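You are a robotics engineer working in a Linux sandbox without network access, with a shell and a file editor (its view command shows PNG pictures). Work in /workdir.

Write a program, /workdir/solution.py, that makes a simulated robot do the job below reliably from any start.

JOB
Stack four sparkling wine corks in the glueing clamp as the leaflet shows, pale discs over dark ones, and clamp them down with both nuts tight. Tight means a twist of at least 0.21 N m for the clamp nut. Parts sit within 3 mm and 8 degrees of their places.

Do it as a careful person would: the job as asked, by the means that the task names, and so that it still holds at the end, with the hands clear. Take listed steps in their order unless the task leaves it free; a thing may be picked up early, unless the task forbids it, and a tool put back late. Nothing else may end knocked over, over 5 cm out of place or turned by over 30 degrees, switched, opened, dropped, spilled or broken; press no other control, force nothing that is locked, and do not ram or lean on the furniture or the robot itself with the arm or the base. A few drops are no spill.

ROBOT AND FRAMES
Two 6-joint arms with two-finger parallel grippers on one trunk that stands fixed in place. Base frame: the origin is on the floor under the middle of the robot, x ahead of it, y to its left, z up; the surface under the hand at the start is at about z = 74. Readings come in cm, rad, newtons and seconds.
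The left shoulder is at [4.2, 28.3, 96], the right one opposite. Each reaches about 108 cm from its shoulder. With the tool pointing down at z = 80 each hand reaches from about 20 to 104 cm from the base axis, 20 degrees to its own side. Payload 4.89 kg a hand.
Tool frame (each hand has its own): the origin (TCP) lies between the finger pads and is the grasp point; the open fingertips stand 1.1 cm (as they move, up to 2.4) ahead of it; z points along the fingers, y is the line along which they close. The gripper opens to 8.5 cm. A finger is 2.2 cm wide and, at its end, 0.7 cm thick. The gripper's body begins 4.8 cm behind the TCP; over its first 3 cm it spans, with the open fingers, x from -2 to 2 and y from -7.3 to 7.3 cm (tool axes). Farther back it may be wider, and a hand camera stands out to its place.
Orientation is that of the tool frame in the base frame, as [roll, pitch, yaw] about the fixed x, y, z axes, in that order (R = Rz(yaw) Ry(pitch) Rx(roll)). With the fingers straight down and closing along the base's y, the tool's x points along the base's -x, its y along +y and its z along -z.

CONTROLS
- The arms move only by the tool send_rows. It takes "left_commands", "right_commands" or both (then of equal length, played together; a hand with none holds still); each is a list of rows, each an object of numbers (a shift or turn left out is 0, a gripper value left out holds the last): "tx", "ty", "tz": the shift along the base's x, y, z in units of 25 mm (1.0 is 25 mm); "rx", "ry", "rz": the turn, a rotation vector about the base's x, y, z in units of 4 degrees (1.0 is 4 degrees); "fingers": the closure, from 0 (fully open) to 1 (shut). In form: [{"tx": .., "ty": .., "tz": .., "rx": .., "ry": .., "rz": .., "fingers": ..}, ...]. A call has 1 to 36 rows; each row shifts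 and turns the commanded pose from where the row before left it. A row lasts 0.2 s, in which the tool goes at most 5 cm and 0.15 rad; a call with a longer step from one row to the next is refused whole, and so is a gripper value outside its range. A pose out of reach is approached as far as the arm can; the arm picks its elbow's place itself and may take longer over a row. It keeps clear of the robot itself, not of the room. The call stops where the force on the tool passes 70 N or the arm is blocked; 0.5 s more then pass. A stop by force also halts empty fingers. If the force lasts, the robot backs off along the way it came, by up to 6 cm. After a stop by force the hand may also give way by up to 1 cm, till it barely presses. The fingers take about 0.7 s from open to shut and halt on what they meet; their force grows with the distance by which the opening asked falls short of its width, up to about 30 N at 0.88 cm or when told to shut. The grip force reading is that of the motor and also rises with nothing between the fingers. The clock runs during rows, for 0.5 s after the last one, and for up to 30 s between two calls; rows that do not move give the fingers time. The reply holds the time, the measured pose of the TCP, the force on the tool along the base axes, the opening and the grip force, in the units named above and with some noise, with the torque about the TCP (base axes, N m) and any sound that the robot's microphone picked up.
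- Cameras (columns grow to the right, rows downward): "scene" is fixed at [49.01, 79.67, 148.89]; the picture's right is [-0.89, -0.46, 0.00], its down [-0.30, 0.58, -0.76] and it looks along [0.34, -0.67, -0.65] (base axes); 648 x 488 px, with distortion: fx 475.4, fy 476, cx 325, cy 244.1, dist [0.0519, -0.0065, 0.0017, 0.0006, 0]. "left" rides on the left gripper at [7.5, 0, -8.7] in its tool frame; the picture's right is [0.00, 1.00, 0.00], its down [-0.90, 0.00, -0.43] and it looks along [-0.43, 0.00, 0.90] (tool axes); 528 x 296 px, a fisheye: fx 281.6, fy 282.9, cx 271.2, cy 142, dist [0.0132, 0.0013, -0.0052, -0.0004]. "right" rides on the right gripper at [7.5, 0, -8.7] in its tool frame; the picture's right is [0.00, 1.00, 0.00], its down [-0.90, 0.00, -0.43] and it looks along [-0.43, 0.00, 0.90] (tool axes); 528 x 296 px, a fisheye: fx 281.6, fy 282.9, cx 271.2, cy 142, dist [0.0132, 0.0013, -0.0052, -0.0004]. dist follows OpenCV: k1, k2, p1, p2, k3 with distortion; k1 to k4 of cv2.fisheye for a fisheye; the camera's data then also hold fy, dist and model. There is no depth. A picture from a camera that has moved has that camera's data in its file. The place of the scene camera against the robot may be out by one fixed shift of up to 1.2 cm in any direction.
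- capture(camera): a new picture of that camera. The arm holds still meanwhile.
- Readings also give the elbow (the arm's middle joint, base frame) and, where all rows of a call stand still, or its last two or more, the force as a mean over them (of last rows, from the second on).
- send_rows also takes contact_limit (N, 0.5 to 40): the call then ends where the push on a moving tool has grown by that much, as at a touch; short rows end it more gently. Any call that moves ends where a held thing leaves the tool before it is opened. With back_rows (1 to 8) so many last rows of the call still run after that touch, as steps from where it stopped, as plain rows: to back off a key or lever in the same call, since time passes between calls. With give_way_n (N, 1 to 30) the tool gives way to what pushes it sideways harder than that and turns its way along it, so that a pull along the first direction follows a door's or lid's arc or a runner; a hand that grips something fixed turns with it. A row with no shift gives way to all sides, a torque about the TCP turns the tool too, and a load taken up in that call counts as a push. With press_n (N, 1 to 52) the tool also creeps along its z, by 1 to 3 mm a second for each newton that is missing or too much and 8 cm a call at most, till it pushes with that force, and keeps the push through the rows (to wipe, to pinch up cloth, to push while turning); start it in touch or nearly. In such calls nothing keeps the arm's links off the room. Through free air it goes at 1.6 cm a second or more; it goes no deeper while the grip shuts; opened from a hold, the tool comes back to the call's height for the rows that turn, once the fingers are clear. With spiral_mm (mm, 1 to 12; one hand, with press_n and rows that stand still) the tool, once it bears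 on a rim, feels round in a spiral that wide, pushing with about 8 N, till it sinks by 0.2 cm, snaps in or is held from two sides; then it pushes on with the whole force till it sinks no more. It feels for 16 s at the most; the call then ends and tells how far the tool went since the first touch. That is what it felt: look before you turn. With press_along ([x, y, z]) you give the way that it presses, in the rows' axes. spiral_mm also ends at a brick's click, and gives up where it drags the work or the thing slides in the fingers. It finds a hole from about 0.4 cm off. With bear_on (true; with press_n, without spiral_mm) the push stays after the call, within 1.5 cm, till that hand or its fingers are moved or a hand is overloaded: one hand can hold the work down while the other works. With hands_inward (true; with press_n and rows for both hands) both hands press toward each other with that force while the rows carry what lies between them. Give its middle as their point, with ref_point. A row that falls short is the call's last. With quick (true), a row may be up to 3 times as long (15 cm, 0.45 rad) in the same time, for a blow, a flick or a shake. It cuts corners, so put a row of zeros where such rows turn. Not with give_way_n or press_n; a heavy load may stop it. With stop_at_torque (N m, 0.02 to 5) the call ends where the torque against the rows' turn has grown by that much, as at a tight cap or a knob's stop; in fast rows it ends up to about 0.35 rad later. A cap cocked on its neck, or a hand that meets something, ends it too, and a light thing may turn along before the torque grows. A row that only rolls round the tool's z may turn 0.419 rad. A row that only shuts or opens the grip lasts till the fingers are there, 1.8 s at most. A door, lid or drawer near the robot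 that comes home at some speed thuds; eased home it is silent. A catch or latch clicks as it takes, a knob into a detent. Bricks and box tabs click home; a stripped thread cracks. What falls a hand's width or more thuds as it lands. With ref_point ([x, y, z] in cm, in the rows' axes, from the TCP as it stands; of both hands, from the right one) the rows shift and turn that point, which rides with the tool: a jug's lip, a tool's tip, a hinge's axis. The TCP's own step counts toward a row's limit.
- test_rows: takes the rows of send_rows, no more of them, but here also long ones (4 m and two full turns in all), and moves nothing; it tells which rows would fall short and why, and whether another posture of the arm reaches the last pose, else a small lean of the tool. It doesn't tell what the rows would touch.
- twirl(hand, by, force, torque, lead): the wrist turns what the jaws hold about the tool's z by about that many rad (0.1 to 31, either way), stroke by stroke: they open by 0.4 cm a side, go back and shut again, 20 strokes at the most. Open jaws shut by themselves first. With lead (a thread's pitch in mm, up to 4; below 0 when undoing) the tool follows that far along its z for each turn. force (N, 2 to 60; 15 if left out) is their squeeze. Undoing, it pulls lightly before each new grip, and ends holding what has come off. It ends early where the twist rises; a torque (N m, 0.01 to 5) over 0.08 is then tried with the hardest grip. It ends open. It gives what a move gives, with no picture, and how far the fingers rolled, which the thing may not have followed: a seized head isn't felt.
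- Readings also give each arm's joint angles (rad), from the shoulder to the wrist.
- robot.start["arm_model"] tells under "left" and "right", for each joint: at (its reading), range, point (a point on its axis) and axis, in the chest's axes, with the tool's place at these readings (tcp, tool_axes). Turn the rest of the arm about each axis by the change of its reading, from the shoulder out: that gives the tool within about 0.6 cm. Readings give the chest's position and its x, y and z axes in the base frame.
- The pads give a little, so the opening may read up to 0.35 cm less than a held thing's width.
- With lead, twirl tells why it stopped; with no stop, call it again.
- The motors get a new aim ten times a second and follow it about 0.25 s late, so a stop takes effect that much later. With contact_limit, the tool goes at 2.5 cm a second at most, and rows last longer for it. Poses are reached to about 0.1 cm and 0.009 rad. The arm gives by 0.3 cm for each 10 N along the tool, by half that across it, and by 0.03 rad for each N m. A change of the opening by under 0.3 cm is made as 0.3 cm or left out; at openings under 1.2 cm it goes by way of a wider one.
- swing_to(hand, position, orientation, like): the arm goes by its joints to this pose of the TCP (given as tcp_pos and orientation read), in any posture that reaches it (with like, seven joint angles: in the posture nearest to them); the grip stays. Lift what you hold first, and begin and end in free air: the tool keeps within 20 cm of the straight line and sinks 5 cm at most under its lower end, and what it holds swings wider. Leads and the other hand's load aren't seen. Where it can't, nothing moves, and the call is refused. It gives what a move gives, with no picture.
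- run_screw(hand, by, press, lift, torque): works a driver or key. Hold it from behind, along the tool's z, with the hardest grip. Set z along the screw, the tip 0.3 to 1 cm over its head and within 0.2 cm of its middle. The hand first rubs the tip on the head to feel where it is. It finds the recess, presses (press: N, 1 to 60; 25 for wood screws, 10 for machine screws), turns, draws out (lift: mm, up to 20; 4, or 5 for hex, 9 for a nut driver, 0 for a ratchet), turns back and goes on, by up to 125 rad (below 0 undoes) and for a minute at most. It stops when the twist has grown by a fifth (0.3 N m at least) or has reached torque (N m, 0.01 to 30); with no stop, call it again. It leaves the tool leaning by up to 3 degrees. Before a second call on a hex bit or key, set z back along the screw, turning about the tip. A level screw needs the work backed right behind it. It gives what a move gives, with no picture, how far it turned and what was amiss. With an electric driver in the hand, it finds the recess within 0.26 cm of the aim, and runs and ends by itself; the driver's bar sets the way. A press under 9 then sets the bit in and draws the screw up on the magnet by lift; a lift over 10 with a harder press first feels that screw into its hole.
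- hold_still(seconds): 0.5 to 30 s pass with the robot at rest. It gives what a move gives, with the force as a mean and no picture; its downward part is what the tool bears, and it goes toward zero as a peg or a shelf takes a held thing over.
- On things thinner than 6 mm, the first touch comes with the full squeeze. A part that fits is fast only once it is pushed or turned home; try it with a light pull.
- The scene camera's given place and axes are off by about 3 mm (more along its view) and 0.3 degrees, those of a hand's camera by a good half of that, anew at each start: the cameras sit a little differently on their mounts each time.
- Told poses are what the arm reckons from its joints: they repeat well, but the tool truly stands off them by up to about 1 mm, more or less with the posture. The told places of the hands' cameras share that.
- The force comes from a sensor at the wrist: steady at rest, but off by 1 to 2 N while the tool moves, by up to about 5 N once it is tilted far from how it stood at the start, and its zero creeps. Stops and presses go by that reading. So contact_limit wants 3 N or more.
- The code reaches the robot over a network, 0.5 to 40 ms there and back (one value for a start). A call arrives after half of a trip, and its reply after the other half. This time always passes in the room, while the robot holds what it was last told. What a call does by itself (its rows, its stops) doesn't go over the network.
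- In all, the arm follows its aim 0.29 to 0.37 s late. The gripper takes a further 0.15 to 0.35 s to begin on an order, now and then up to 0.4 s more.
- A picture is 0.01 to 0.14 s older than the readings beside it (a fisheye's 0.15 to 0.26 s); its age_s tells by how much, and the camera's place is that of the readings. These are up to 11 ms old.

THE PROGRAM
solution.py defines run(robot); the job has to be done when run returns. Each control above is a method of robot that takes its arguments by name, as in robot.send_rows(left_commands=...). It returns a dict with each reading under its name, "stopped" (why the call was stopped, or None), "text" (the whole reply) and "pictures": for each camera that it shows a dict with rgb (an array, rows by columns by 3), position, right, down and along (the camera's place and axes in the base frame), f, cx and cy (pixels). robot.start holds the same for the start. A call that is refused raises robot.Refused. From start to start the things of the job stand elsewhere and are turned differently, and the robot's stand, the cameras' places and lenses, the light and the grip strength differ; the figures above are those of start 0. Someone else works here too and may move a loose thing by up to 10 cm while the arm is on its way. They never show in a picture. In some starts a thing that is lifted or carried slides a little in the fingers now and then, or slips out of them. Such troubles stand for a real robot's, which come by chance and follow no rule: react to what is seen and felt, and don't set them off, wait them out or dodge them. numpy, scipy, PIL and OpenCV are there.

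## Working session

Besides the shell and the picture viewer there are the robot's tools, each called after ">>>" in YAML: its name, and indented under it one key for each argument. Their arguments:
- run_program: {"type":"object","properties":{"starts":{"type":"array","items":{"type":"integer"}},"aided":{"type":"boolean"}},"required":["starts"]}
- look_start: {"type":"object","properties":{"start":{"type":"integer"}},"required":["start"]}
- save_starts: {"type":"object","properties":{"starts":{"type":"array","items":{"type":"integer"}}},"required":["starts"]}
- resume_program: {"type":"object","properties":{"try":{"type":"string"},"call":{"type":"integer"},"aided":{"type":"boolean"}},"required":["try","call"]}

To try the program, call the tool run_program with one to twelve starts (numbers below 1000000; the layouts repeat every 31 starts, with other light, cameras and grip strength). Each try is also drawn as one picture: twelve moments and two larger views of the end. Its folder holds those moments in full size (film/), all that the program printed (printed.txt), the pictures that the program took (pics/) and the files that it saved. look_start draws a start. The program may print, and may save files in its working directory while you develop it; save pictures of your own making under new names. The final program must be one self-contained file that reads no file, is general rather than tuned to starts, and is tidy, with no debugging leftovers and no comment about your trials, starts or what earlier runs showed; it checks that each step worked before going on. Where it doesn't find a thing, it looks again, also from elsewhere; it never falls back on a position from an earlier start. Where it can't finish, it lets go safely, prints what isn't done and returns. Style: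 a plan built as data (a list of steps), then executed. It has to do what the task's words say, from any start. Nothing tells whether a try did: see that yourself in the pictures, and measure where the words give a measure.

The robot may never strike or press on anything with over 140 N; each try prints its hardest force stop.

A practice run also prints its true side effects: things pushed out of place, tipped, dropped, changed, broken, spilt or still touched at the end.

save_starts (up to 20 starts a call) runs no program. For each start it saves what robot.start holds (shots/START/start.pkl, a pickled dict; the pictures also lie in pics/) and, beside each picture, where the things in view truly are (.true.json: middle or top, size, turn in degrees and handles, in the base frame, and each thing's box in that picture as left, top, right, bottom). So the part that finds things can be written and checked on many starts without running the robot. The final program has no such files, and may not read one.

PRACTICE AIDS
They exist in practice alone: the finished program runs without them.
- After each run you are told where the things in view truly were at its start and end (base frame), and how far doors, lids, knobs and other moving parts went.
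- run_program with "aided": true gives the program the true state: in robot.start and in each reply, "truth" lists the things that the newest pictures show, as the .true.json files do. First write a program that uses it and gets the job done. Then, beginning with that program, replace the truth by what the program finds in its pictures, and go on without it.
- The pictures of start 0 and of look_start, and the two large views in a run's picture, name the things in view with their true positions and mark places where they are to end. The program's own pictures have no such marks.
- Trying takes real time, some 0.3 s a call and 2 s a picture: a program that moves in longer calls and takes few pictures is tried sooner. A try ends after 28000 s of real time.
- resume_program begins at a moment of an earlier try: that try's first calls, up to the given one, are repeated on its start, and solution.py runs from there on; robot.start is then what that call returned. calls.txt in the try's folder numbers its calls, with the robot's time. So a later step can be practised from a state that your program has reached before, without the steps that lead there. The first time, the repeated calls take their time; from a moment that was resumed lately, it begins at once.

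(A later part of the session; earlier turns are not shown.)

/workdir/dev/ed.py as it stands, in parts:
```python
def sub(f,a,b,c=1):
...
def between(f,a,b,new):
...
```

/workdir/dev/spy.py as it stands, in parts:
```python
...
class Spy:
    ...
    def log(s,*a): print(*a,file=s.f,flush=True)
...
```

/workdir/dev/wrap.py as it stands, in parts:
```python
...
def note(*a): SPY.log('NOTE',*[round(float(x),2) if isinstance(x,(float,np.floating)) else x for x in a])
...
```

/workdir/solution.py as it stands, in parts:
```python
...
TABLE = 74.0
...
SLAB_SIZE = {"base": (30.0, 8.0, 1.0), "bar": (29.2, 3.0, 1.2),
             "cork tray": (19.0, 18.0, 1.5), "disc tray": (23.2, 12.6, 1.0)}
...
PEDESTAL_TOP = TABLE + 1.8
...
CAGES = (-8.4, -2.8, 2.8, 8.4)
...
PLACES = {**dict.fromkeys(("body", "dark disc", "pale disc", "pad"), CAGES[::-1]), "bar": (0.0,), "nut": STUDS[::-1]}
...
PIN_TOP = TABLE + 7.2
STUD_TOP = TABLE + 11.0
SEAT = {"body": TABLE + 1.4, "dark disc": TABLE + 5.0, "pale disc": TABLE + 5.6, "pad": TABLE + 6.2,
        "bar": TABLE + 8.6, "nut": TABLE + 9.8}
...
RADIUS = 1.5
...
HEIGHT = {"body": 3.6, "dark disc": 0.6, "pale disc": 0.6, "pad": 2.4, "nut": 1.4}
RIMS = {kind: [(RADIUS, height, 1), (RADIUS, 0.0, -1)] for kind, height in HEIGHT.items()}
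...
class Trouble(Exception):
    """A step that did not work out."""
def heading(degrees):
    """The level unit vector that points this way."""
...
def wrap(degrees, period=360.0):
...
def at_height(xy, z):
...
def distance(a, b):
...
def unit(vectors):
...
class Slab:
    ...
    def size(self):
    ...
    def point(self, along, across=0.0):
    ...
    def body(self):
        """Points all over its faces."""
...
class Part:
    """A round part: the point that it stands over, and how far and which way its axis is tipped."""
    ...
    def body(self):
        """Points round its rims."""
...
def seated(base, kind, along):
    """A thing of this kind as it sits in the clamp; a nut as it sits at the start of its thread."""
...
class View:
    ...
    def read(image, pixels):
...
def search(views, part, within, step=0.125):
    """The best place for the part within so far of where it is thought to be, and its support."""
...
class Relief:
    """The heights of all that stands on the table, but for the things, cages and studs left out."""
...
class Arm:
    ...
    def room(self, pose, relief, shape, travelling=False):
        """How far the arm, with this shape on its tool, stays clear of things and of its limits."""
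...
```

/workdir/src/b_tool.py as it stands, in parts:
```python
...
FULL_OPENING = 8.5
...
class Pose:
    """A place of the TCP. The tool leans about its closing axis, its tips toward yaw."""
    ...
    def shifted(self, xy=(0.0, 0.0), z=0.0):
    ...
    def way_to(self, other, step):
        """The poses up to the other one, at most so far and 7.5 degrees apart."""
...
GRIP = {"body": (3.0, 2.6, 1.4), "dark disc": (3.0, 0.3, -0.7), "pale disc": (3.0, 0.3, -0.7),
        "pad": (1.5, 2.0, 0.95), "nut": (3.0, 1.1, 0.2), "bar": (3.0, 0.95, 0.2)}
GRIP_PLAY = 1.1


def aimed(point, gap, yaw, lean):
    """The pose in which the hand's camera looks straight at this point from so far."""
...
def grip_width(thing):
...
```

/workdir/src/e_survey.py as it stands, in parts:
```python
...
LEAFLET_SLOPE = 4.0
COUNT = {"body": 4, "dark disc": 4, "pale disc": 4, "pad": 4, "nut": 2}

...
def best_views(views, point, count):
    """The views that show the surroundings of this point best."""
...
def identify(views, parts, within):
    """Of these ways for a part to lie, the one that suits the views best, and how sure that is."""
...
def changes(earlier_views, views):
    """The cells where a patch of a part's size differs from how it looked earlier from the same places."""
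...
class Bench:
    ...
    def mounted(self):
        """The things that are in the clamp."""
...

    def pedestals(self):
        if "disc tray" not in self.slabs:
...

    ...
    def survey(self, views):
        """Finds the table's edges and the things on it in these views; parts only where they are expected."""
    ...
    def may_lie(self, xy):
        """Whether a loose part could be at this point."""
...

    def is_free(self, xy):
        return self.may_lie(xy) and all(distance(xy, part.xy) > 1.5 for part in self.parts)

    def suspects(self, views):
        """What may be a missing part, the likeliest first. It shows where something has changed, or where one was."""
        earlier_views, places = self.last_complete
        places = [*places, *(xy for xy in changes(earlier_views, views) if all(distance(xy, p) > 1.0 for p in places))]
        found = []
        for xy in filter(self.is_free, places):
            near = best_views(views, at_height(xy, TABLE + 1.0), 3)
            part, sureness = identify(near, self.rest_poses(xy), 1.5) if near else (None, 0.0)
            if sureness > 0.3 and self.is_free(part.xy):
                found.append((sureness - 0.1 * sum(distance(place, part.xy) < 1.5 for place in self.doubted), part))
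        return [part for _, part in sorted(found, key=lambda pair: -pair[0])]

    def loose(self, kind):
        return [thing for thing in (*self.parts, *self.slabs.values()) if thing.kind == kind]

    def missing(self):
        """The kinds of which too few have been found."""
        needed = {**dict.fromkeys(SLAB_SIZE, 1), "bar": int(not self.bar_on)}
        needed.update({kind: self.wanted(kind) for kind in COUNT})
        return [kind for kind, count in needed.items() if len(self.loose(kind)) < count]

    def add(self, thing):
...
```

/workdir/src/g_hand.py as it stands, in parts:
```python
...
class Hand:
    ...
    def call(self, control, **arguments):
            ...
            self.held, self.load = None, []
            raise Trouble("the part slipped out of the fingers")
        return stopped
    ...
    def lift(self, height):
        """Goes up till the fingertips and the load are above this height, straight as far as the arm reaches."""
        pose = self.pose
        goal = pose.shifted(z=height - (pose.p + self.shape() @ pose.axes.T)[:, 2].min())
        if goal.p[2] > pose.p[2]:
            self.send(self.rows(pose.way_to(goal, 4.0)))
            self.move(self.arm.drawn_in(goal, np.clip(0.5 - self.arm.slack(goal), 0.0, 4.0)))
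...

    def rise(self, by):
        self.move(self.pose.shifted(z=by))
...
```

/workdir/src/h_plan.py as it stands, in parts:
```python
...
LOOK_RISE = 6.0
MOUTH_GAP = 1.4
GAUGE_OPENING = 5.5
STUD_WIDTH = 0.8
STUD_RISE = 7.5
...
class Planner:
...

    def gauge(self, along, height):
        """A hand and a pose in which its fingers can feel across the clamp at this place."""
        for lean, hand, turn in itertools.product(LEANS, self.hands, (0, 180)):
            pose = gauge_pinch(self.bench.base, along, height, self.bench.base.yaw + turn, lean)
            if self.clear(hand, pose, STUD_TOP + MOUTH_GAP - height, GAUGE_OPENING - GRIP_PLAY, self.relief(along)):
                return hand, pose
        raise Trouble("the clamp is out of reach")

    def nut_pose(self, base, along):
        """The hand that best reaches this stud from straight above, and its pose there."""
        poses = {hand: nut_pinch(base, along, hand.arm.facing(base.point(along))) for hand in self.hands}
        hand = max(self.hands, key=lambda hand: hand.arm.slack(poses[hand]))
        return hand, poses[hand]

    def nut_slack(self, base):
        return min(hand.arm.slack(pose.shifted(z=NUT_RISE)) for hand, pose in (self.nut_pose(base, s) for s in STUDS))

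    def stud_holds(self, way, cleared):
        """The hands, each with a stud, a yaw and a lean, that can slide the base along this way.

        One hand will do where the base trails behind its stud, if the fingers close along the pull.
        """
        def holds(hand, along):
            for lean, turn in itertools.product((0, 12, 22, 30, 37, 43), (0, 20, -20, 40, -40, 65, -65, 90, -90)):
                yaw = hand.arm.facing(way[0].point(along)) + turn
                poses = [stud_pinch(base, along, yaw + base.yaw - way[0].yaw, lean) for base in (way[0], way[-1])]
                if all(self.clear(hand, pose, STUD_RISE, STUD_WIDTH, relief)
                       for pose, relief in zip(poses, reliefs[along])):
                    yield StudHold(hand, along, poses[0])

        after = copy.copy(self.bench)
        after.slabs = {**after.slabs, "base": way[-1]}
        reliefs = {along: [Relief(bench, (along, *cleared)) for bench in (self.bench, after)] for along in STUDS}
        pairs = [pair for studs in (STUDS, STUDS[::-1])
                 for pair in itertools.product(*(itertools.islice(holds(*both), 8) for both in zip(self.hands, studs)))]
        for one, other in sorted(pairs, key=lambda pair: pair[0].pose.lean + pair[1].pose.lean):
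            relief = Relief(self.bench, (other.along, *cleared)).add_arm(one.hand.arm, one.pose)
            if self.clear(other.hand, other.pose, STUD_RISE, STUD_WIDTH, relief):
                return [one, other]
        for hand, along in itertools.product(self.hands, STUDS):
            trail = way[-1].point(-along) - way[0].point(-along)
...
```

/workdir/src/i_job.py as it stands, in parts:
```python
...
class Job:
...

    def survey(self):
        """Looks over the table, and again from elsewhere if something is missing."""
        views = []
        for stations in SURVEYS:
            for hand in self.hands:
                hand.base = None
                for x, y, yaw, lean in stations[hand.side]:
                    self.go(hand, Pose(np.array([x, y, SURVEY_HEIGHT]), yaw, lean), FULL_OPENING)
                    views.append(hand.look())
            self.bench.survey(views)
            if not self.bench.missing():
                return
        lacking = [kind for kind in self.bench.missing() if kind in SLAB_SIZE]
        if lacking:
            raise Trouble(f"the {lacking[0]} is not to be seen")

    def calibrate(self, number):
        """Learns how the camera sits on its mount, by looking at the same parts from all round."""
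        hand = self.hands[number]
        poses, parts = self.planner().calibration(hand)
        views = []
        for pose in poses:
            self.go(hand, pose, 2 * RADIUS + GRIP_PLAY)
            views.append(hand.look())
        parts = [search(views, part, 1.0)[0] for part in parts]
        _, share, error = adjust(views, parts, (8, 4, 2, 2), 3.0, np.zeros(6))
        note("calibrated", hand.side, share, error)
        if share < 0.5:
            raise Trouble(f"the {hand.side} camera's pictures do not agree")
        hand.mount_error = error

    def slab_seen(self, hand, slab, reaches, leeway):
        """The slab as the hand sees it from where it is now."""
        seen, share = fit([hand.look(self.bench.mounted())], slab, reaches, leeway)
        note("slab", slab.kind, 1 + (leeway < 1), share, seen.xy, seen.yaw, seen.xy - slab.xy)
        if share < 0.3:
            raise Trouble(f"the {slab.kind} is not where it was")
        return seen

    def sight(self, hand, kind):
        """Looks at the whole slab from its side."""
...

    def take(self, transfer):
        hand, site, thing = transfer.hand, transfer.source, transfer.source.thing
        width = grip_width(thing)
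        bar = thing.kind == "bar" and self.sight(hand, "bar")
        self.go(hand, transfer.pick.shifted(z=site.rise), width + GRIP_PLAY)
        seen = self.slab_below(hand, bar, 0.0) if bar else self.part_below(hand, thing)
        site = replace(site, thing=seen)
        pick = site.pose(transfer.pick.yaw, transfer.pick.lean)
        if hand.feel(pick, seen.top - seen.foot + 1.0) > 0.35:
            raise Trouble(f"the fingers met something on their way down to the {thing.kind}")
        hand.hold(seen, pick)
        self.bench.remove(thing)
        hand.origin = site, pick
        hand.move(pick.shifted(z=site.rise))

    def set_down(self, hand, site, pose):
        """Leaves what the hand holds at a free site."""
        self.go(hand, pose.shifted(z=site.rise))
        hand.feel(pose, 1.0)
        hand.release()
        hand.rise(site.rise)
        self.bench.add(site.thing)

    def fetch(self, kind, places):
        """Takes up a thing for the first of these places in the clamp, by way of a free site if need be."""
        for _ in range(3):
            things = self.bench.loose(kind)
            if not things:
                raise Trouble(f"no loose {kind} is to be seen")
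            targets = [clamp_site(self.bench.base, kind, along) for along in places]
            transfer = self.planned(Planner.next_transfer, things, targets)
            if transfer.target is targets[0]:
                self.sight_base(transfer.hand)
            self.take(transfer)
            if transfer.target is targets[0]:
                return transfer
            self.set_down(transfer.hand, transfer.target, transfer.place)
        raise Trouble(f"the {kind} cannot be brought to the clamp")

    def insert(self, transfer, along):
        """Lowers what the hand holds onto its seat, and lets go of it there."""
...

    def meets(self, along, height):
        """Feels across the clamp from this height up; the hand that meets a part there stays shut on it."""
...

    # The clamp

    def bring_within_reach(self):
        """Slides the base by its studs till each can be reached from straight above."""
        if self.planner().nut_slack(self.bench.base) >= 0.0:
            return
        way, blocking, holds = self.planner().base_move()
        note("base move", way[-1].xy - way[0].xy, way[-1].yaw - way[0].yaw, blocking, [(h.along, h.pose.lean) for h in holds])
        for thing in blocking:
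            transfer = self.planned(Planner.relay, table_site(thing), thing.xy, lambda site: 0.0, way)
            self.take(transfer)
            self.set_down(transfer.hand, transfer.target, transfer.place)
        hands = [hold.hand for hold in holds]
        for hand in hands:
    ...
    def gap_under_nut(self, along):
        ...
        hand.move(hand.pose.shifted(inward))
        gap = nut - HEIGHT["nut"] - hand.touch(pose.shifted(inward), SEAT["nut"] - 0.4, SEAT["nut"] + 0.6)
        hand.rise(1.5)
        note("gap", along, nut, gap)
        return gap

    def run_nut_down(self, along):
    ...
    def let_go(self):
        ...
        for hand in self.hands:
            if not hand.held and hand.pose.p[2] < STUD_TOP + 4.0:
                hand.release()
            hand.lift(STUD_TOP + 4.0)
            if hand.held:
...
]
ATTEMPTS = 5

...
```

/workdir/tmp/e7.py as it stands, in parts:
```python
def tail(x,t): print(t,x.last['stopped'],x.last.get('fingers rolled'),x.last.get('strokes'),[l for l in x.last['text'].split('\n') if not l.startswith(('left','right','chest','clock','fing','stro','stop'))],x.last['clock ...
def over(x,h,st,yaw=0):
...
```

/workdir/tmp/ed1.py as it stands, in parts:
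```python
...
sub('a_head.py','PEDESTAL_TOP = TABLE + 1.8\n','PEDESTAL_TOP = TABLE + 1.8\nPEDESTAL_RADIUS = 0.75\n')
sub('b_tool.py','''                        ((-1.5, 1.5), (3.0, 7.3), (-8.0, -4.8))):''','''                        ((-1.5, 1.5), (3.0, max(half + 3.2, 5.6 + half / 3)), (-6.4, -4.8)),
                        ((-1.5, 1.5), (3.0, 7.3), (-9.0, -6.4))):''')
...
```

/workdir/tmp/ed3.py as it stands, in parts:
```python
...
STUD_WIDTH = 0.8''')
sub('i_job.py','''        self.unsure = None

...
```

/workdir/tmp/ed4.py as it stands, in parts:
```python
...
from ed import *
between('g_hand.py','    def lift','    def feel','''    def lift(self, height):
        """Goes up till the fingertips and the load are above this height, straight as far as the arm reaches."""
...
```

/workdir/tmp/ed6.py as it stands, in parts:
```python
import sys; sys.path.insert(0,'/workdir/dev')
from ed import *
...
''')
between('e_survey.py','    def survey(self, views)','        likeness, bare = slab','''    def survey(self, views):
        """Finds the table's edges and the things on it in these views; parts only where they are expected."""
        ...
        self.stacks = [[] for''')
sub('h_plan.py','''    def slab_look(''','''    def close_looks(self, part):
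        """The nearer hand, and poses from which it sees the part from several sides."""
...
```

```bash
cd /workdir && cat > tmp/ed8.py <<'EOF'
import sys; sys.path.insert(0,'/workdir/dev')
from ed import *
between('e_survey.py','    def is_free','    def loose','''    def is_free(self, xy):
        return self.may_lie(xy) and all(distance(xy, part.xy) > 1.5 for part in self.parts)

    def has_room(self, part):
        """Whether the part can lie so, for all the known parts and the pedestals."""
        least = 0.0 if part.foot == PEDESTAL_TOP else 0.8 if "disc" in part.kind else 1.8
        return self.is_free(part.xy) and all(distance(xy, part.xy) >= least for xy in self.pedestals())

    def suspects(self, views):
        """What may be a missing part, the likeliest first. It is where one was, or where none showed earlier."""
        earlier_views, places = self.last_complete
        found = []
        changed = [xy for xy in changes(earlier_views, views) if all(distance(xy, place) > 1.0 for place in places)]
        for xy in filter(self.is_free, places + changed):
            near, earlier = (best_views(some, at_height(xy, TABLE + 1.0), 3) for some in (views, earlier_views))
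            if near:
                part, sureness = identify(near, self.rest_poses(xy), 1.5)
                fresh = any(distance(part.xy, place) < 3.0 for place in places)
                if sureness > max(0.3, 0.0 if fresh else search(earlier, part, 0.25)[1] + 0.08) and self.has_room(part):
                    found.append((sureness - 0.1 * sum(distance(place, part.xy) < 1.5 for place in self.doubted), part))
        return [part for _, part in sorted(found, key=lambda pair: -pair[0])]

''')
sub('e_survey.py','''    def pedestals(self):''','''    def comb_places(self):
        """The places along the clamp, and the heights, above which nothing wide should sit."""
        tops = [SEAT[stack[-1]] + RIMS[stack[-1]][0][1] if stack else SEAT["body"] for stack in self.stacks]
        places = [(along, SEAT["nut"] if self.bar_on else PIN_TOP - 0.4) for along in np.linspace(-8.4, 8.4, 7)]
        return places + [(along, top) for along, top in zip(CAGES, tops) if top < PIN_TOP - 0.5]

    def pedestals(self):''')
sub('g_hand.py','''        pose = self.pose
        self.held, self.load = thing, [(thing.body() - pose.p) @ pose.axes]
        self.offset = (pick.p - pose.p)[:2] @ heading(pose.yaw)
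''','''        self.carry(thing)
        self.offset = (pick.p - self.pose.p)[:2] @ heading(pick.yaw)

    def carry(self, thing):
        self.held, self.load = thing, [(thing.body() - self.pose.p) @ self.pose.axes]
''')
between('i_job.py','    def survey(self)','    def calibrate','''    def survey(self):
        """Looks over the table, and closer and again from elsewhere if something is missing."""
        views = []
        for stations in SURVEYS:
            for hand in self.hands:
                hand.base = None
                for x, y, yaw, lean in stations[hand.side]:
                    self.go(hand, Pose(np.array([x, y, SURVEY_HEIGHT]), yaw, lean), FULL_OPENING)
                    views.append(hand.look())
            self.bench.survey(views)
            lacking = [kind for kind in self.bench.missing() if kind in SLAB_SIZE]
            if self.bench.missing() and not lacking:
                self.hunt(views)
            note("survey", self.bench.missing())
            if not self.bench.missing():
                return
        if lacking:
            raise Trouble(f"the {lacking[0]} is not to be seen")

    def inspect(self, suspect):
        """Looks from several sides at what may be a missing part; tells what it is and how sure that is."""
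        hand, poses = self.planner().close_looks(suspect)
        views = []
        for pose in poses:
            self.go(hand, pose, FULL_OPENING)
            views.append(hand.look(self.bench.mounted()))
        found = identify(views, self.bench.rest_poses(suspect.xy), 1.5) if views else (suspect, 0.0)
        note("inspect", suspect.kind, suspect.xy, "->", found[0].kind, found[0].p, found[0].tilt, found[0].yaw, found[1])
        return found

    def hunt(self, views):
        """Takes the suspects for the missing parts that they look like from close by, the surest first."""
        inspect = lru_cache(None)(self.inspect)
        for least, suspect in itertools.product((0.56, 0.44, 0.33), self.bench.suspects(views)[:10]):
            if suspect.kind in self.bench.missing() and self.bench.is_free(suspect.xy):
                part, sureness = inspect(suspect)
                if sureness > least and part.kind in self.bench.missing() and self.bench.has_room(part):
                    self.bench.add(part)

''')
between('i_job.py','    def take(self','    def insert','''    def take(self, transfer):
        hand, site, thing = transfer.hand, transfer.source, transfer.source.thing
        bar = thing.kind == "bar" and self.sight(hand, "bar")
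        self.go(hand, transfer.pick.shifted(z=site.rise), grip_width(thing) + GRIP_PLAY)
        self.bench.remove(thing)
        self.bench.doubted.append(thing.xy)
        seen = self.slab_below(hand, bar, 0.0) if bar else thing if thing.tilt else self.part_below(hand, thing)
        site = replace(site, thing=seen)
        pick = site.pose(transfer.pick.yaw, transfer.pick.lean)
        if hand.feel(pick, seen.top - seen.foot + 1.0) > 0.35:
            raise Trouble(f"the fingers met something on their way down to the {thing.kind}")
        hand.hold(seen, pick)
        self.bench.doubted.pop()
        hand.origin = site, pick
        hand.move(pick.shifted(z=site.rise))

    def set_down(self, hand, site, pose):
        """Leaves what the hand holds at a free site."""
        self.go(hand, pose.shifted(z=site.rise))
        hand.feel(pose, 2.0)
        hand.release()
        hand.rise(site.rise)

    def shift(self, transfer):
        """Takes a thing to a free site; one that had fallen over is looked at anew."""
        self.take(transfer)
        self.set_down(transfer.hand, transfer.target, transfer.place)
        thing = transfer.target.thing
        if thing.tilt:
            thing, sureness = self.inspect(thing)
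            if sureness < 0.33:
                raise Trouble(f"the {thing.kind} has rolled away")
        self.bench.add(thing)

    def fetch(self, kind, places):
        """Takes up a thing for the first of these places in the clamp, by way of free sites if need be."""
        for _ in range(6):
            things = self.bench.loose(kind)
            upright, fallen = ([thing for thing in things if bool(thing.tilt) == tipped] for tipped in (False, True))
            if not things:
                raise Trouble(f"no loose {kind} is to be seen")
            if fallen and (not upright or self.setbacks > 2):
                self.shift(self.planned(Planner.righting, fallen[self.setbacks % len(fallen)]))
                continue
            targets = [clamp_site(self.bench.base, kind, along) for along in places]
            transfer = self.planned(Planner.next_transfer, upright, targets)
            if transfer.target is targets[0]:
                self.sight_base(transfer.hand)
                self.take(transfer)
                return transfer
            self.shift(transfer)
        raise Trouble(f"the {kind} cannot be brought to the clamp")

''')
between('i_job.py','    def meets','    # The clamp','''    def gauge(self, along, height):
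        """Shuts a hand part way across the clamp, just above this height; tells which, and whether it met a part."""
        hand, pose = self.planner().gauge(along, height + 0.25)
        rise = STUD_TOP + MOUTH_GAP - height
        self.sight_base(hand)
        self.go(hand, pose.shifted(z=rise), GAUGE_OPENING)
        pose = gauge_pinch(self.slab_below(hand, hand.base, along), along, height + 0.25, pose.yaw, pose.lean)
        if hand.feel(pose, rise - 0.5) > 0.3:
            raise Trouble("something lies on the clamp")
        hand.grip(2 * RADIUS - 0.5)
        note("gauge", along, height, hand.width)
        return hand, hand.width > 2 * RADIUS - 0.3

    def clear_off(self, kind, along, height):
        """Takes away what has fallen onto this place of the clamp, above this height."""
        hand, met = self.gauge(along, height)
        if not met:
            hand.back_out()
            return
        base, pose = self.bench.base, hand.pose
        thing = (replace(base, kind=kind) if kind == "bar" else Part("body", at_height(base.point(along), TABLE), 90))
        hand.origin = self.planner().landing(hand, thing, round(pose.lean), pose.yaw)
        if hand.origin:
            hand.grip(0.0)
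            hand.carry(replace(thing, foot=height) if kind == "bar" else replace(thing, p=at_height(thing.xy, height)))
        raise Trouble("a part has fallen onto the clamp")

    def sits(self, kind, along):
        """Whether a thing of this kind has come to sit in its place after all."""
        seat = seated(self.bench.base, kind, along)
        self.clear_off(kind, along, seat.foot + (seat.size[2] if kind == "bar" else RIMS[kind][0][1]) + 0.1)
        hand, met = self.gauge(along, seat.foot + (kind == "body"))
        hand.back_out()
        return met

    def install(self, kind, along):
        """Puts a thing of this kind into its cage or onto its studs."""
        if not (self.setbacks and self.sits(kind, along)):
            for place in self.bench.comb_places() if self.setbacks % 3 == 2 else ():
                self.clear_off(kind, *place)
            self.insert(self.fetch(kind, [place for place in PLACES[kind] if place <= along]), along)
        self.bench.installed(kind, along)

''')
sub('g_hand.py','''    def rise(self, by):''','''    def back_out(self):
        self.release(GAUGE_OPENING)
        self.lift(STUD_TOP + MOUTH_GAP)

    def rise(self, by):''')
sub('h_plan.py','MOUTH_GAP = 1.4\nGAUGE_OPENING = 5.5\n','')
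sub('b_tool.py','GRIP_PLAY = 1.1\n','GRIP_PLAY = 1.1\nGAUGE_OPENING = 5.5\nMOUTH_GAP = 1.4\n')
sub('i_job.py','''            transfer = self.planned(Planner.relay, table_site(thing), thing.xy, lambda site: 0.0, way)
            self.take(transfer)
            self.set_down(transfer.hand, transfer.target, transfer.place)
''','''            self.shift(self.planned(Planner.relay, table_site(thing), thing.xy, lambda site: 0.0, way))
''')
sub('i_job.py','''        hand.release()
        hand.rise(site.rise)

    def gauge''','''        if abs(hand.width - GRIP[kind][0]) > 0.45:
            raise Trouble(f"the {kind} has turned in the fingers")
        hand.release()
        hand.rise(site.rise)

    def gauge''')
sub('i_job.py','''        gap = nut - HEIGHT["nut"] - hand.touch(pose.shifted(inward), SEAT["nut"] - 0.4, SEAT["nut"] + 0.6)
        hand.rise(1.5)
        note("gap", along, nut, gap)
        return gap
''','''        bar = hand.touch(pose.shifted(inward), SEAT["nut"] - 0.6, SEAT["nut"] + 0.6)
        hand.rise(1.5)
        note("gap", along, nut, nut - HEIGHT["nut"] - bar)
        if abs(bar - SEAT["nut"]) > 0.55:
            raise Trouble("the bar does not lie on the pads")
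        return nut - HEIGHT["nut"] - bar
''')
sub('i_job.py','ATTEMPTS = 5','ATTEMPTS = 8')
sub('i_job.py','''        """Slides the base by its studs till each can be reached from straight above."""
        if self.planner().nut_slack(self.bench.base) >= 0.0:
            return
''','''        """Slides the base by its studs till each can be reached from straight above."""
        for hand in self.hands:
            hand.base = None
        if self.planner().nut_slack(self.bench.base) >= 0.0:
            return
''')
sub('i_job.py','''            if not hand.held and hand.pose.p[2] < STUD_TOP + 4.0:
                hand.release()
''','''            if not hand.held and hand.pose.p[2] < STUD_TOP + 4.0:
                hand.release(min(hand.width + GRIP_PLAY, GAUGE_OPENING))
''')
EOF
python3 tmp/ed8.py; cat > dev/fault.py <<'EOF'

# dev only: lets a carried part fall now and then, to exercise the recovery
def _faults(job,robot):
    rng=np.random.default_rng(int(robot.start['left_tcp_pos'][0]*100))
    todo={k:int(rng.integers(0,4 if k!='nut' else 2)) for k in rng.choice(['body','dark disc','pale disc','pad','pad','body','nut'],3,replace=False)}
    seen={}; take=Job.take; SPY.log('NOTE faults',todo)
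    def take_(s,t):
        take(s,t); k=t.source.thing.kind; h=t.hand; seen[k]=seen.get(k,-1)+1
        if todo.get(k)!=seen[k]: return
        p=h.pose; rel=Relief(s.bench); sh=np.concatenate([h.shape(),h.shape(6.0)])
        if rng.random()<.25:
            g=t.place.shifted(rng.normal(0,.5,2)+s.bench.base.point(rng.choice([0,0,2.8,-5.6]))-s.bench.base.xy,t.target.rise); s.go(h,g); rows=[dict(STILL) for _ in range(5)]
        else:
            for n in range(200):
                d=unit(s.bench.base.xy-p.p[:2])*rng.uniform(0,12)+rng.normal(0,2,2)
                g=replace(p.shifted(d,rng.uniform(0,1)),lean=float(np.clip(p.lean+rng.choice([-1,1])*rng.uniform(0 if 'disc' in k or n>100 else 40,70),-56,45)))
                if 68<g.p[0] and (n>100 or 'disc' in k or abs(g.lean-p.lean)>38) and all(h.arm.room(q,rel,sh)>.5 for q in p.way_to(g,2.0)): break
            rows=h.rows(p.way_to(g,2.0))+[dict(STILL) for _ in range(5)]
        rows[-5]['fingers']=.3; h.held,h.load=None,[]; h.send(rows); note('DROP',k,h.pose.p)
        raise Trouble('the part slipped out of the fingers')
    Job.take=take_
_run0=_run
def _run(robot): _faults(None,robot); _run0(robot)
EOF
sh dev/build.sh dev/spy.py dev/wrap.py dev/fault.py; python3 -m pyflakes solution.py 2>/dev/null | head
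cp -r src tmp/src_ctx5a; python3 -c "
import re
s=open('/workdir/dev/sum.py').read()
s=s.replace(\"elif l.startswith('NOTE slab'):\",\"elif l.startswith('NOTE slab') and float(l.split()[4])>=.45: pass\n        elif l.startswith('NOTE slab'):\")
open('/workdir/dev/sum.py','w').write(s)"
```

```text
(no output)
```

>>> run_program:
  starts: [23,29,8,17,18,20]
  aided: true

```text
start 23: the program ran to its end; ended at 1642 s after 642 calls; force stops 0; side effects: none; picture: runs/024_start23/film.png
truly, at the start (base frame, cm): clamp base middle [88.6, 14.1, 79.5], turned 142.0 degrees; cork body middle [83.4, 38.6, 76.2], turned -86.0 degrees; dark cork disc middle [79.3, -9.9, 76.1], turned -84.0 degrees; pale cork disc middle [72.9, -10.6, 76.1], turned -84.0 degrees; press pad middle [64.4, -21.7, 75.2], turned 172.0 degrees; cork body middle [82.9, 45.8, 76.2], turned -86.0 degrees; dark cork disc middle [79.9, -15.5, 76.1], turned -84.0 degrees; pale cork disc middle [73.5, -16.1, 76.1], turned -84.0 degrees; press pad middle [65.2, -32.6, 75.2], turned 171.0 degrees; cork body middle [76.6, 38.1, 76.2], turned -86.0 degrees; dark cork disc middle [80.4, -21.1, 76.1], turned -84.0 degrees; pale cork disc middle [74.1, -21.7, 76.1], turned -84.0 degrees; press pad middle [90.5, -21.0, 75.2], turned 178.0 degrees; cork body middle [76.1, 45.3, 76.2], turned -86.0 degrees; dark cork disc middle [81.0, -26.6, 76.1], turned -84.0 degrees; pale cork disc middle [74.6, -27.3, 76.1], turned -84.0 degrees
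truly, at the end (base frame, cm): clamp base middle [78.0, 20.4, 79.5], turned 149.0 degrees; cork body middle [85.2, 16.0, 77.2], turned -87.0 degrees; dark cork disc middle [70.8, 24.7, 79.3], turned -170.0 degrees; pale cork disc middle [70.8, 24.7, 79.9], turned -79.0 degrees; press pad middle [75.6, 21.9, 81.4], turned 170.0 degrees; cork body middle [80.4, 18.9, 77.2], turned -88.0 degrees; dark cork disc middle [75.6, 21.8, 79.3], turned -86.0 degrees; pale cork disc middle [75.6, 21.9, 79.9], turned -86.0 degrees; press pad middle [80.4, 19.0, 81.3], turned 168.0 degrees; cork body middle [75.6, 21.9, 77.2], turned -87.0 degrees; dark cork disc middle [80.4, 19.0, 79.3], turned -86.0 degrees; pale cork disc middle [80.4, 19.0, 79.9], turned -85.0 degrees; press pad middle [70.8, 24.7, 81.4], turned -167.0 degrees; cork body middle [70.8, 24.8, 77.2], turned -86.0 degrees; dark cork disc middle [85.2, 16.1, 79.3], turned -75.0 degrees; pale cork disc middle [85.2, 16.1, 79.9], turned -85.0 degrees
put a dark disc into cage 1: the part slipped out of the fingers
put a pad into cage 1: the part slipped out of the fingers
put a pad into cage 4: the pad has rolled away
set a nut on stud 1: the part slipped out of the fingers
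Done: four corks are stacked and both nuts are tight.
calls 642 clock 1641.6 shots 150

start 29: the program ran to its end; ended at 1630 s after 635 calls; force stops 0; side effects: none; picture: runs/024_start29/film.png
truly, at the start (base frame, cm): clamp base middle [86.0, 20.4, 79.5], turned 170.0 degrees; cork body middle [75.3, 39.3, 76.2], turned -91.0 degrees; dark cork disc middle [80.7, -1.7, 76.1], turned -83.0 degrees; pale cork disc middle [74.4, -2.5, 76.1], turned -83.0 degrees; press pad middle [84.4, 7.2, 75.2], turned 166.0 degrees; cork body middle [75.4, 46.5, 76.2], turned -91.0 degrees; dark cork disc middle [81.4, -7.3, 76.1], turned -83.0 degrees; pale cork disc middle [75.1, -8.1, 76.1], turned -83.0 degrees; press pad middle [91.2, -0.4, 75.2], turned 162.0 degrees; cork body middle [68.5, 39.5, 76.2], turned -91.0 degrees; dark cork disc middle [82.1, -12.8, 76.1], turned -83.0 degrees; pale cork disc middle [75.7, -13.6, 76.1], turned -83.0 degrees; press pad middle [91.7, -27.1, 75.2], turned -125.0 degrees; cork body middle [68.6, 46.7, 76.2], turned -91.0 degrees; dark cork disc middle [82.8, -18.4, 76.1], turned -83.0 degrees; pale cork disc middle [76.4, -19.2, 76.1], turned -83.0 degrees
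truly, at the end (base frame, cm): clamp base middle [78.7, 22.0, 79.5], turned 168.0 degrees; cork body middle [81.4, 21.4, 77.2], turned -24.0 degrees; dark cork disc middle [76.0, 22.5, 79.3], turned -84.0 degrees; pale cork disc middle [70.5, 23.6, 79.8], turned -83.0 degrees; press pad middle [87.0, 20.2, 81.4], turned 168.0 degrees; cork body middle [87.0, 20.2, 77.2], turned -56.0 degrees; dark cork disc middle [81.4, 21.4, 79.3], turned -83.0 degrees; pale cork disc middle [76.0, 22.5, 79.8], turned -83.0 degrees; press pad middle [81.4, 21.3, 81.3], turned -179.0 degrees; cork body middle [75.9, 22.5, 77.2], turned -92.0 degrees; dark cork disc middle [86.9, 20.2, 79.3], turned -65.0 degrees; pale cork disc middle [81.5, 21.4, 79.9], turned -83.0 degrees; press pad middle [70.5, 23.6, 81.3], turned -127.0 degrees; cork body middle [70.5, 23.7, 77.2], turned -92.0 degrees; dark cork disc middle [70.5, 23.7, 79.3], turned -83.0 degrees; pale cork disc middle [86.9, 20.2, 79.9], turned -59.0 degrees
put a body into cage 3: the part slipped out of the fingers
put a pad into cage 3: the part slipped out of the fingers
lay the bar on the pads: the base is not where it was
set a nut on stud 2: the part slipped out of the fingers
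Done: four corks are stacked and both nuts are tight.
calls 635 clock 1629.8 shots 148

start 8: the program ran to its end; ended at 2008 s after 834 calls; force stops 0; side effects: none; picture: runs/024_start8/film.png
truly, at the start (base frame, cm): clamp base middle [82.3, 11.1, 79.5], turned -90.0 degrees; cork body middle [83.8, 45.1, 76.2], turned -66.0 degrees; dark cork disc middle [76.1, -11.4, 76.1], turned -83.0 degrees; pale cork disc middle [69.7, -12.1, 76.1], turned -83.0 degrees; press pad middle [92.5, 12.1, 75.2], turned -135.0 degrees; cork body middle [80.8, 51.6, 76.2], turned -66.0 degrees; dark cork disc middle [76.8, -16.9, 76.1], turned -83.0 degrees; pale cork disc middle [70.4, -17.7, 76.1], turned -83.0 degrees; press pad middle [69.2, 7.6, 75.2], turned 3.0 degrees; cork body middle [77.6, 42.3, 76.2], turned -66.0 degrees; dark cork disc middle [77.5, -22.5, 76.1], turned -83.0 degrees; pale cork disc middle [71.1, -23.3, 76.1], turned -83.0 degrees; press pad middle [73.6, -41.9, 75.2], turned 171.0 degrees; cork body middle [74.6, 48.8, 76.2], turned -66.0 degrees; dark cork disc middle [78.1, -28.0, 76.1], turned -83.0 degrees; pale cork disc middle [71.8, -28.8, 76.1], turned -83.0 degrees
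truly, at the end (base frame, cm): clamp base middle [82.3, 11.1, 79.5], turned -89.0 degrees; cork body middle [82.3, 8.3, 77.2], turned 123.0 degrees; dark cork disc middle [82.2, 19.6, 79.3], turned -83.0 degrees; pale cork disc middle [82.2, 19.6, 79.9], turned -84.0 degrees; press pad middle [82.2, 19.6, 81.4], turned -155.0 degrees; cork body middle [82.2, 19.5, 77.2], turned -66.0 degrees; dark cork disc middle [82.3, 14.0, 79.3], turned -90.0 degrees; pale cork disc middle [82.3, 14.0, 79.9], turned -83.0 degrees; press pad middle [82.3, 13.9, 81.3], turned 2.0 degrees; cork body middle [82.4, 2.8, 77.2], turned -66.0 degrees; dark cork disc middle [82.3, 8.3, 79.3], turned -83.0 degrees; pale cork disc middle [82.3, 8.4, 79.8], turned -83.0 degrees; press pad middle [82.4, 2.8, 81.3], turned 160.0 degrees; cork body middle [82.3, 14.0, 77.2], turned -65.0 degrees; dark cork disc middle [82.4, 2.8, 79.3], turned -83.0 degrees; pale cork disc middle [82.4, 2.8, 79.8], turned -175.0 degrees
put a body into cage 3: the part slipped out of the fingers
put a body into cage 3: the body does not go in
put a body into cage 3: a part has fallen onto the clamp
put a pale disc into cage 4: the part slipped out of the fingers
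put a pad into cage 3: the part slipped out of the fingers
put a pad into cage 3: the pad is not where it was
Done: four corks are stacked and both nuts are tight.
calls 834 clock 2008.2 shots 195

start 17: the program ran to its end; ended at 1447 s after 722 calls; force stops 0; side effects: none; picture: runs/024_start17/film.png
truly, at the start (base frame, cm): clamp base middle [87.7, 3.6, 79.5], turned 88.0 degrees; cork body middle [75.4, 37.6, 76.2], turned -117.0 degrees; dark cork disc middle [78.0, -15.4, 76.1], turned -96.0 degrees; pale cork disc middle [71.6, -14.8, 76.1], turned -96.0 degrees; press pad middle [75.4, 9.8, 75.2], turned -28.0 degrees; cork body middle [78.6, 44.0, 76.2], turned -117.0 degrees; dark cork disc middle [77.4, -21.0, 76.1], turned -96.0 degrees; pale cork disc middle [71.0, -20.4, 76.1], turned -96.0 degrees; press pad middle [63.4, -23.4, 75.2], turned 100.0 degrees; cork body middle [69.3, 40.7, 76.2], turned -117.0 degrees; dark cork disc middle [76.9, -26.6, 76.1], turned -96.0 degrees; pale cork disc middle [70.5, -26.0, 76.1], turned -96.0 degrees; press pad middle [97.2, -1.3, 75.2], turned 144.0 degrees; cork body middle [72.6, 47.1, 76.2], turned -117.0 degrees; dark cork disc middle [76.3, -32.2, 76.1], turned -96.0 degrees; pale cork disc middle [70.0, -31.5, 76.1], turned -96.0 degrees
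truly, at the end (base frame, cm): clamp base middle [87.7, 3.6, 79.5], turned 88.0 degrees; cork body middle [87.5, -4.9, 77.2], turned -118.0 degrees; dark cork disc middle [88.0, 11.9, 79.3], turned -110.0 degrees; pale cork disc middle [88.0, 11.9, 79.9], turned -94.0 degrees; press pad middle [88.0, 12.0, 81.4], turned -29.0 degrees; cork body middle [87.8, 6.3, 77.2], turned -119.0 degrees; dark cork disc middle [87.8, 6.4, 79.3], turned -110.0 degrees; pale cork disc middle [87.8, 6.4, 79.9], turned -97.0 degrees; press pad middle [87.8, 6.4, 81.4], turned 98.0 degrees; cork body middle [87.7, 0.8, 77.2], turned -118.0 degrees; dark cork disc middle [87.5, -4.8, 79.3], turned -96.0 degrees; pale cork disc middle [87.5, -4.8, 79.9], turned -95.0 degrees; press pad middle [93.7, -1.5, 75.2], turned 76.0 degrees; cork body middle [88.0, 12.0, 77.2], turned -128.0 degrees; dark cork disc middle [87.7, 0.8, 79.3], turned 22.0 degrees; pale cork disc middle [87.7, 0.7, 79.9], turned 15.0 degrees
put a body into cage 1: the part slipped out of the fingers
put a pad into cage 3: the part slipped out of the fingers
put a pad into cage 3: the pad is not where it was
put a pad into cage 3: the pad is not where it was
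put a pad into cage 3: the pad is not where it was
put a pad into cage 3: the pad is not where it was
put a pad into cage 3: the pad is not where it was
put a pad into cage 3: the pad is not where it was
put a pad into cage 3: the pad is not where it was
Not done: put a pad into cage 3; put a pad into cage 4; keep the clamp within reach; lay the bar on the pads; set a nut on stud 1; set a nut on stud 2; run nut 1 down; run nut 2 down; tighten both nuts; take the hands clear
calls 722 clock 1446.7 shots 189

start 18: the program ran to its end; ended at 1863 s after 781 calls; force stops 0; side effects: none; picture: runs/024_start18/film.png
truly, at the start (base frame, cm): clamp base middle [85.7, 9.8, 79.5], turned -124.0 degrees; cork body middle [80.0, 43.7, 76.2], turned -70.0 degrees; dark cork disc middle [73.7, -13.4, 76.1], turned -96.0 degrees; pale cork disc middle [67.3, -12.7, 76.1], turned -96.0 degrees; press pad middle [64.9, -39.5, 75.2], turned -146.0 degrees; cork body middle [77.5, 50.5, 76.2], turned -70.0 degrees; dark cork disc middle [73.1, -18.9, 76.1], turned -96.0 degrees; pale cork disc middle [66.8, -18.3, 76.1], turned -96.0 degrees; press pad middle [91.4, -15.0, 75.2], turned 62.0 degrees; cork body middle [73.6, 41.4, 76.2], turned -70.0 degrees; dark cork disc middle [72.6, -24.5, 76.1], turned -96.0 degrees; pale cork disc middle [66.2, -23.8, 76.1], turned -96.0 degrees; press pad middle [84.6, -15.7, 75.2], turned 66.0 degrees; cork body middle [71.1, 48.1, 76.2], turned -70.0 degrees; dark cork disc middle [72.0, -30.1, 76.1], turned -96.0 degrees; pale cork disc middle [65.6, -29.4, 76.1], turned -96.0 degrees
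truly, at the end (base frame, cm): clamp base middle [85.7, 9.9, 79.5], turned -124.0 degrees; cork body middle [87.3, 12.2, 77.2], turned -74.0 degrees; dark cork disc middle [90.4, 16.8, 79.3], turned -100.0 degrees; pale cork disc middle [90.4, 16.8, 79.9], turned -99.0 degrees; press pad middle [87.3, 12.1, 81.4], turned -38.0 degrees; cork body middle [90.4, 16.8, 77.2], turned -73.0 degrees; dark cork disc middle [87.3, 12.2, 79.3], turned -99.0 degrees; pale cork disc middle [84.1, 7.5, 79.9], turned -8.0 degrees; press pad middle [81.0, 3.0, 81.3], turned 51.0 degrees; cork body middle [81.0, 2.9, 77.2], turned -74.0 degrees; dark cork disc middle [84.1, 7.5, 79.3], turned -102.0 degrees; pale cork disc middle [87.3, 12.2, 79.9], turned -101.0 degrees; press pad middle [90.4, 16.9, 81.4], turned 143.0 degrees; cork body middle [84.1, 7.5, 77.2], turned -82.0 degrees; dark cork disc middle [81.0, 2.9, 79.3], turned -102.0 degrees; pale cork disc middle [81.0, 2.9, 79.9], turned -99.0 degrees
put a body into cage 3: the body is not where it was
put a pale disc into cage 2: the part slipped out of the fingers
put a pad into cage 3: the part slipped out of the fingers
put a pad into cage 4: no loose pad is to be seen
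lay the bar on the pads: the base is not where it was
lay the bar on the pads: the base is not where it was
set a nut on stud 2: the part slipped out of the fingers
Done: four corks are stacked and both nuts are tight.
calls 781 clock 1863.4 shots 192

start 20: the program ran to its end; ended at 1427 s after 540 calls; force stops 0; side effects: none; picture: runs/024_start20/film.png
truly, at the start (base frame, cm): clamp base middle [83.2, 8.2, 79.5], turned -90.0 degrees; cork body middle [79.7, 44.9, 76.2], turned -61.0 degrees; dark cork disc middle [87.7, -16.5, 76.1], turned -120.0 degrees; pale cork disc middle [82.2, -13.3, 76.1], turned -120.0 degrees; press pad middle [93.3, 5.1, 75.2], turned 104.0 degrees; cork body middle [76.2, 51.2, 76.2], turned -61.0 degrees; dark cork disc middle [84.9, -21.3, 76.1], turned -120.0 degrees; pale cork disc middle [79.3, -18.1, 76.1], turned -120.0 degrees; press pad middle [91.7, 16.9, 75.2], turned -132.0 degrees; cork body middle [73.7, 41.6, 76.2], turned -61.0 degrees; dark cork disc middle [82.1, -26.2, 76.1], turned -120.0 degrees; pale cork disc middle [76.5, -22.9, 76.1], turned -120.0 degrees; press pad middle [98.7, -6.1, 75.2], turned 59.0 degrees; cork body middle [70.3, 47.9, 76.2], turned -61.0 degrees; dark cork disc middle [79.3, -31.0, 76.1], turned -120.0 degrees; pale cork disc middle [73.7, -27.8, 76.1], turned -120.0 degrees
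truly, at the end (base frame, cm): clamp base middle [83.3, 8.2, 79.5], turned -90.0 degrees; cork body middle [83.3, -0.2, 77.2], turned 16.0 degrees; dark cork disc middle [83.3, 16.6, 79.3], turned 0.0 degrees; pale cork disc middle [83.3, 16.6, 79.9], turned -168.0 degrees; press pad middle [83.2, 11.0, 81.4], turned 45.0 degrees; cork body middle [83.3, 16.6, 77.2], turned -61.0 degrees; dark cork disc middle [83.3, 11.0, 79.3], turned -121.0 degrees; pale cork disc middle [83.2, 11.0, 79.9], turned -169.0 degrees; press pad middle [83.3, 16.6, 81.4], turned -51.0 degrees; cork body middle [83.3, 5.4, 77.2], turned -31.0 degrees; dark cork disc middle [83.2, -0.2, 79.3], turned -122.0 degrees; pale cork disc middle [83.2, 5.4, 79.9], turned -121.0 degrees; press pad middle [83.3, 5.4, 81.4], turned 99.0 degrees; cork body middle [83.3, 11.0, 77.2], turned -62.0 degrees; dark cork disc middle [83.3, 5.4, 79.3], turned -19.0 degrees; pale cork disc middle [83.2, -0.2, 79.9], turned -121.0 degrees
put a body into cage 3: the part slipped out of the fingers
put a pad into cage 1: the part slipped out of the fingers
set a nut on stud 1: the part slipped out of the fingers
Done: four corks are stacked and both nuts are tight.
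calls 540 clock 1426.8 shots 122
```

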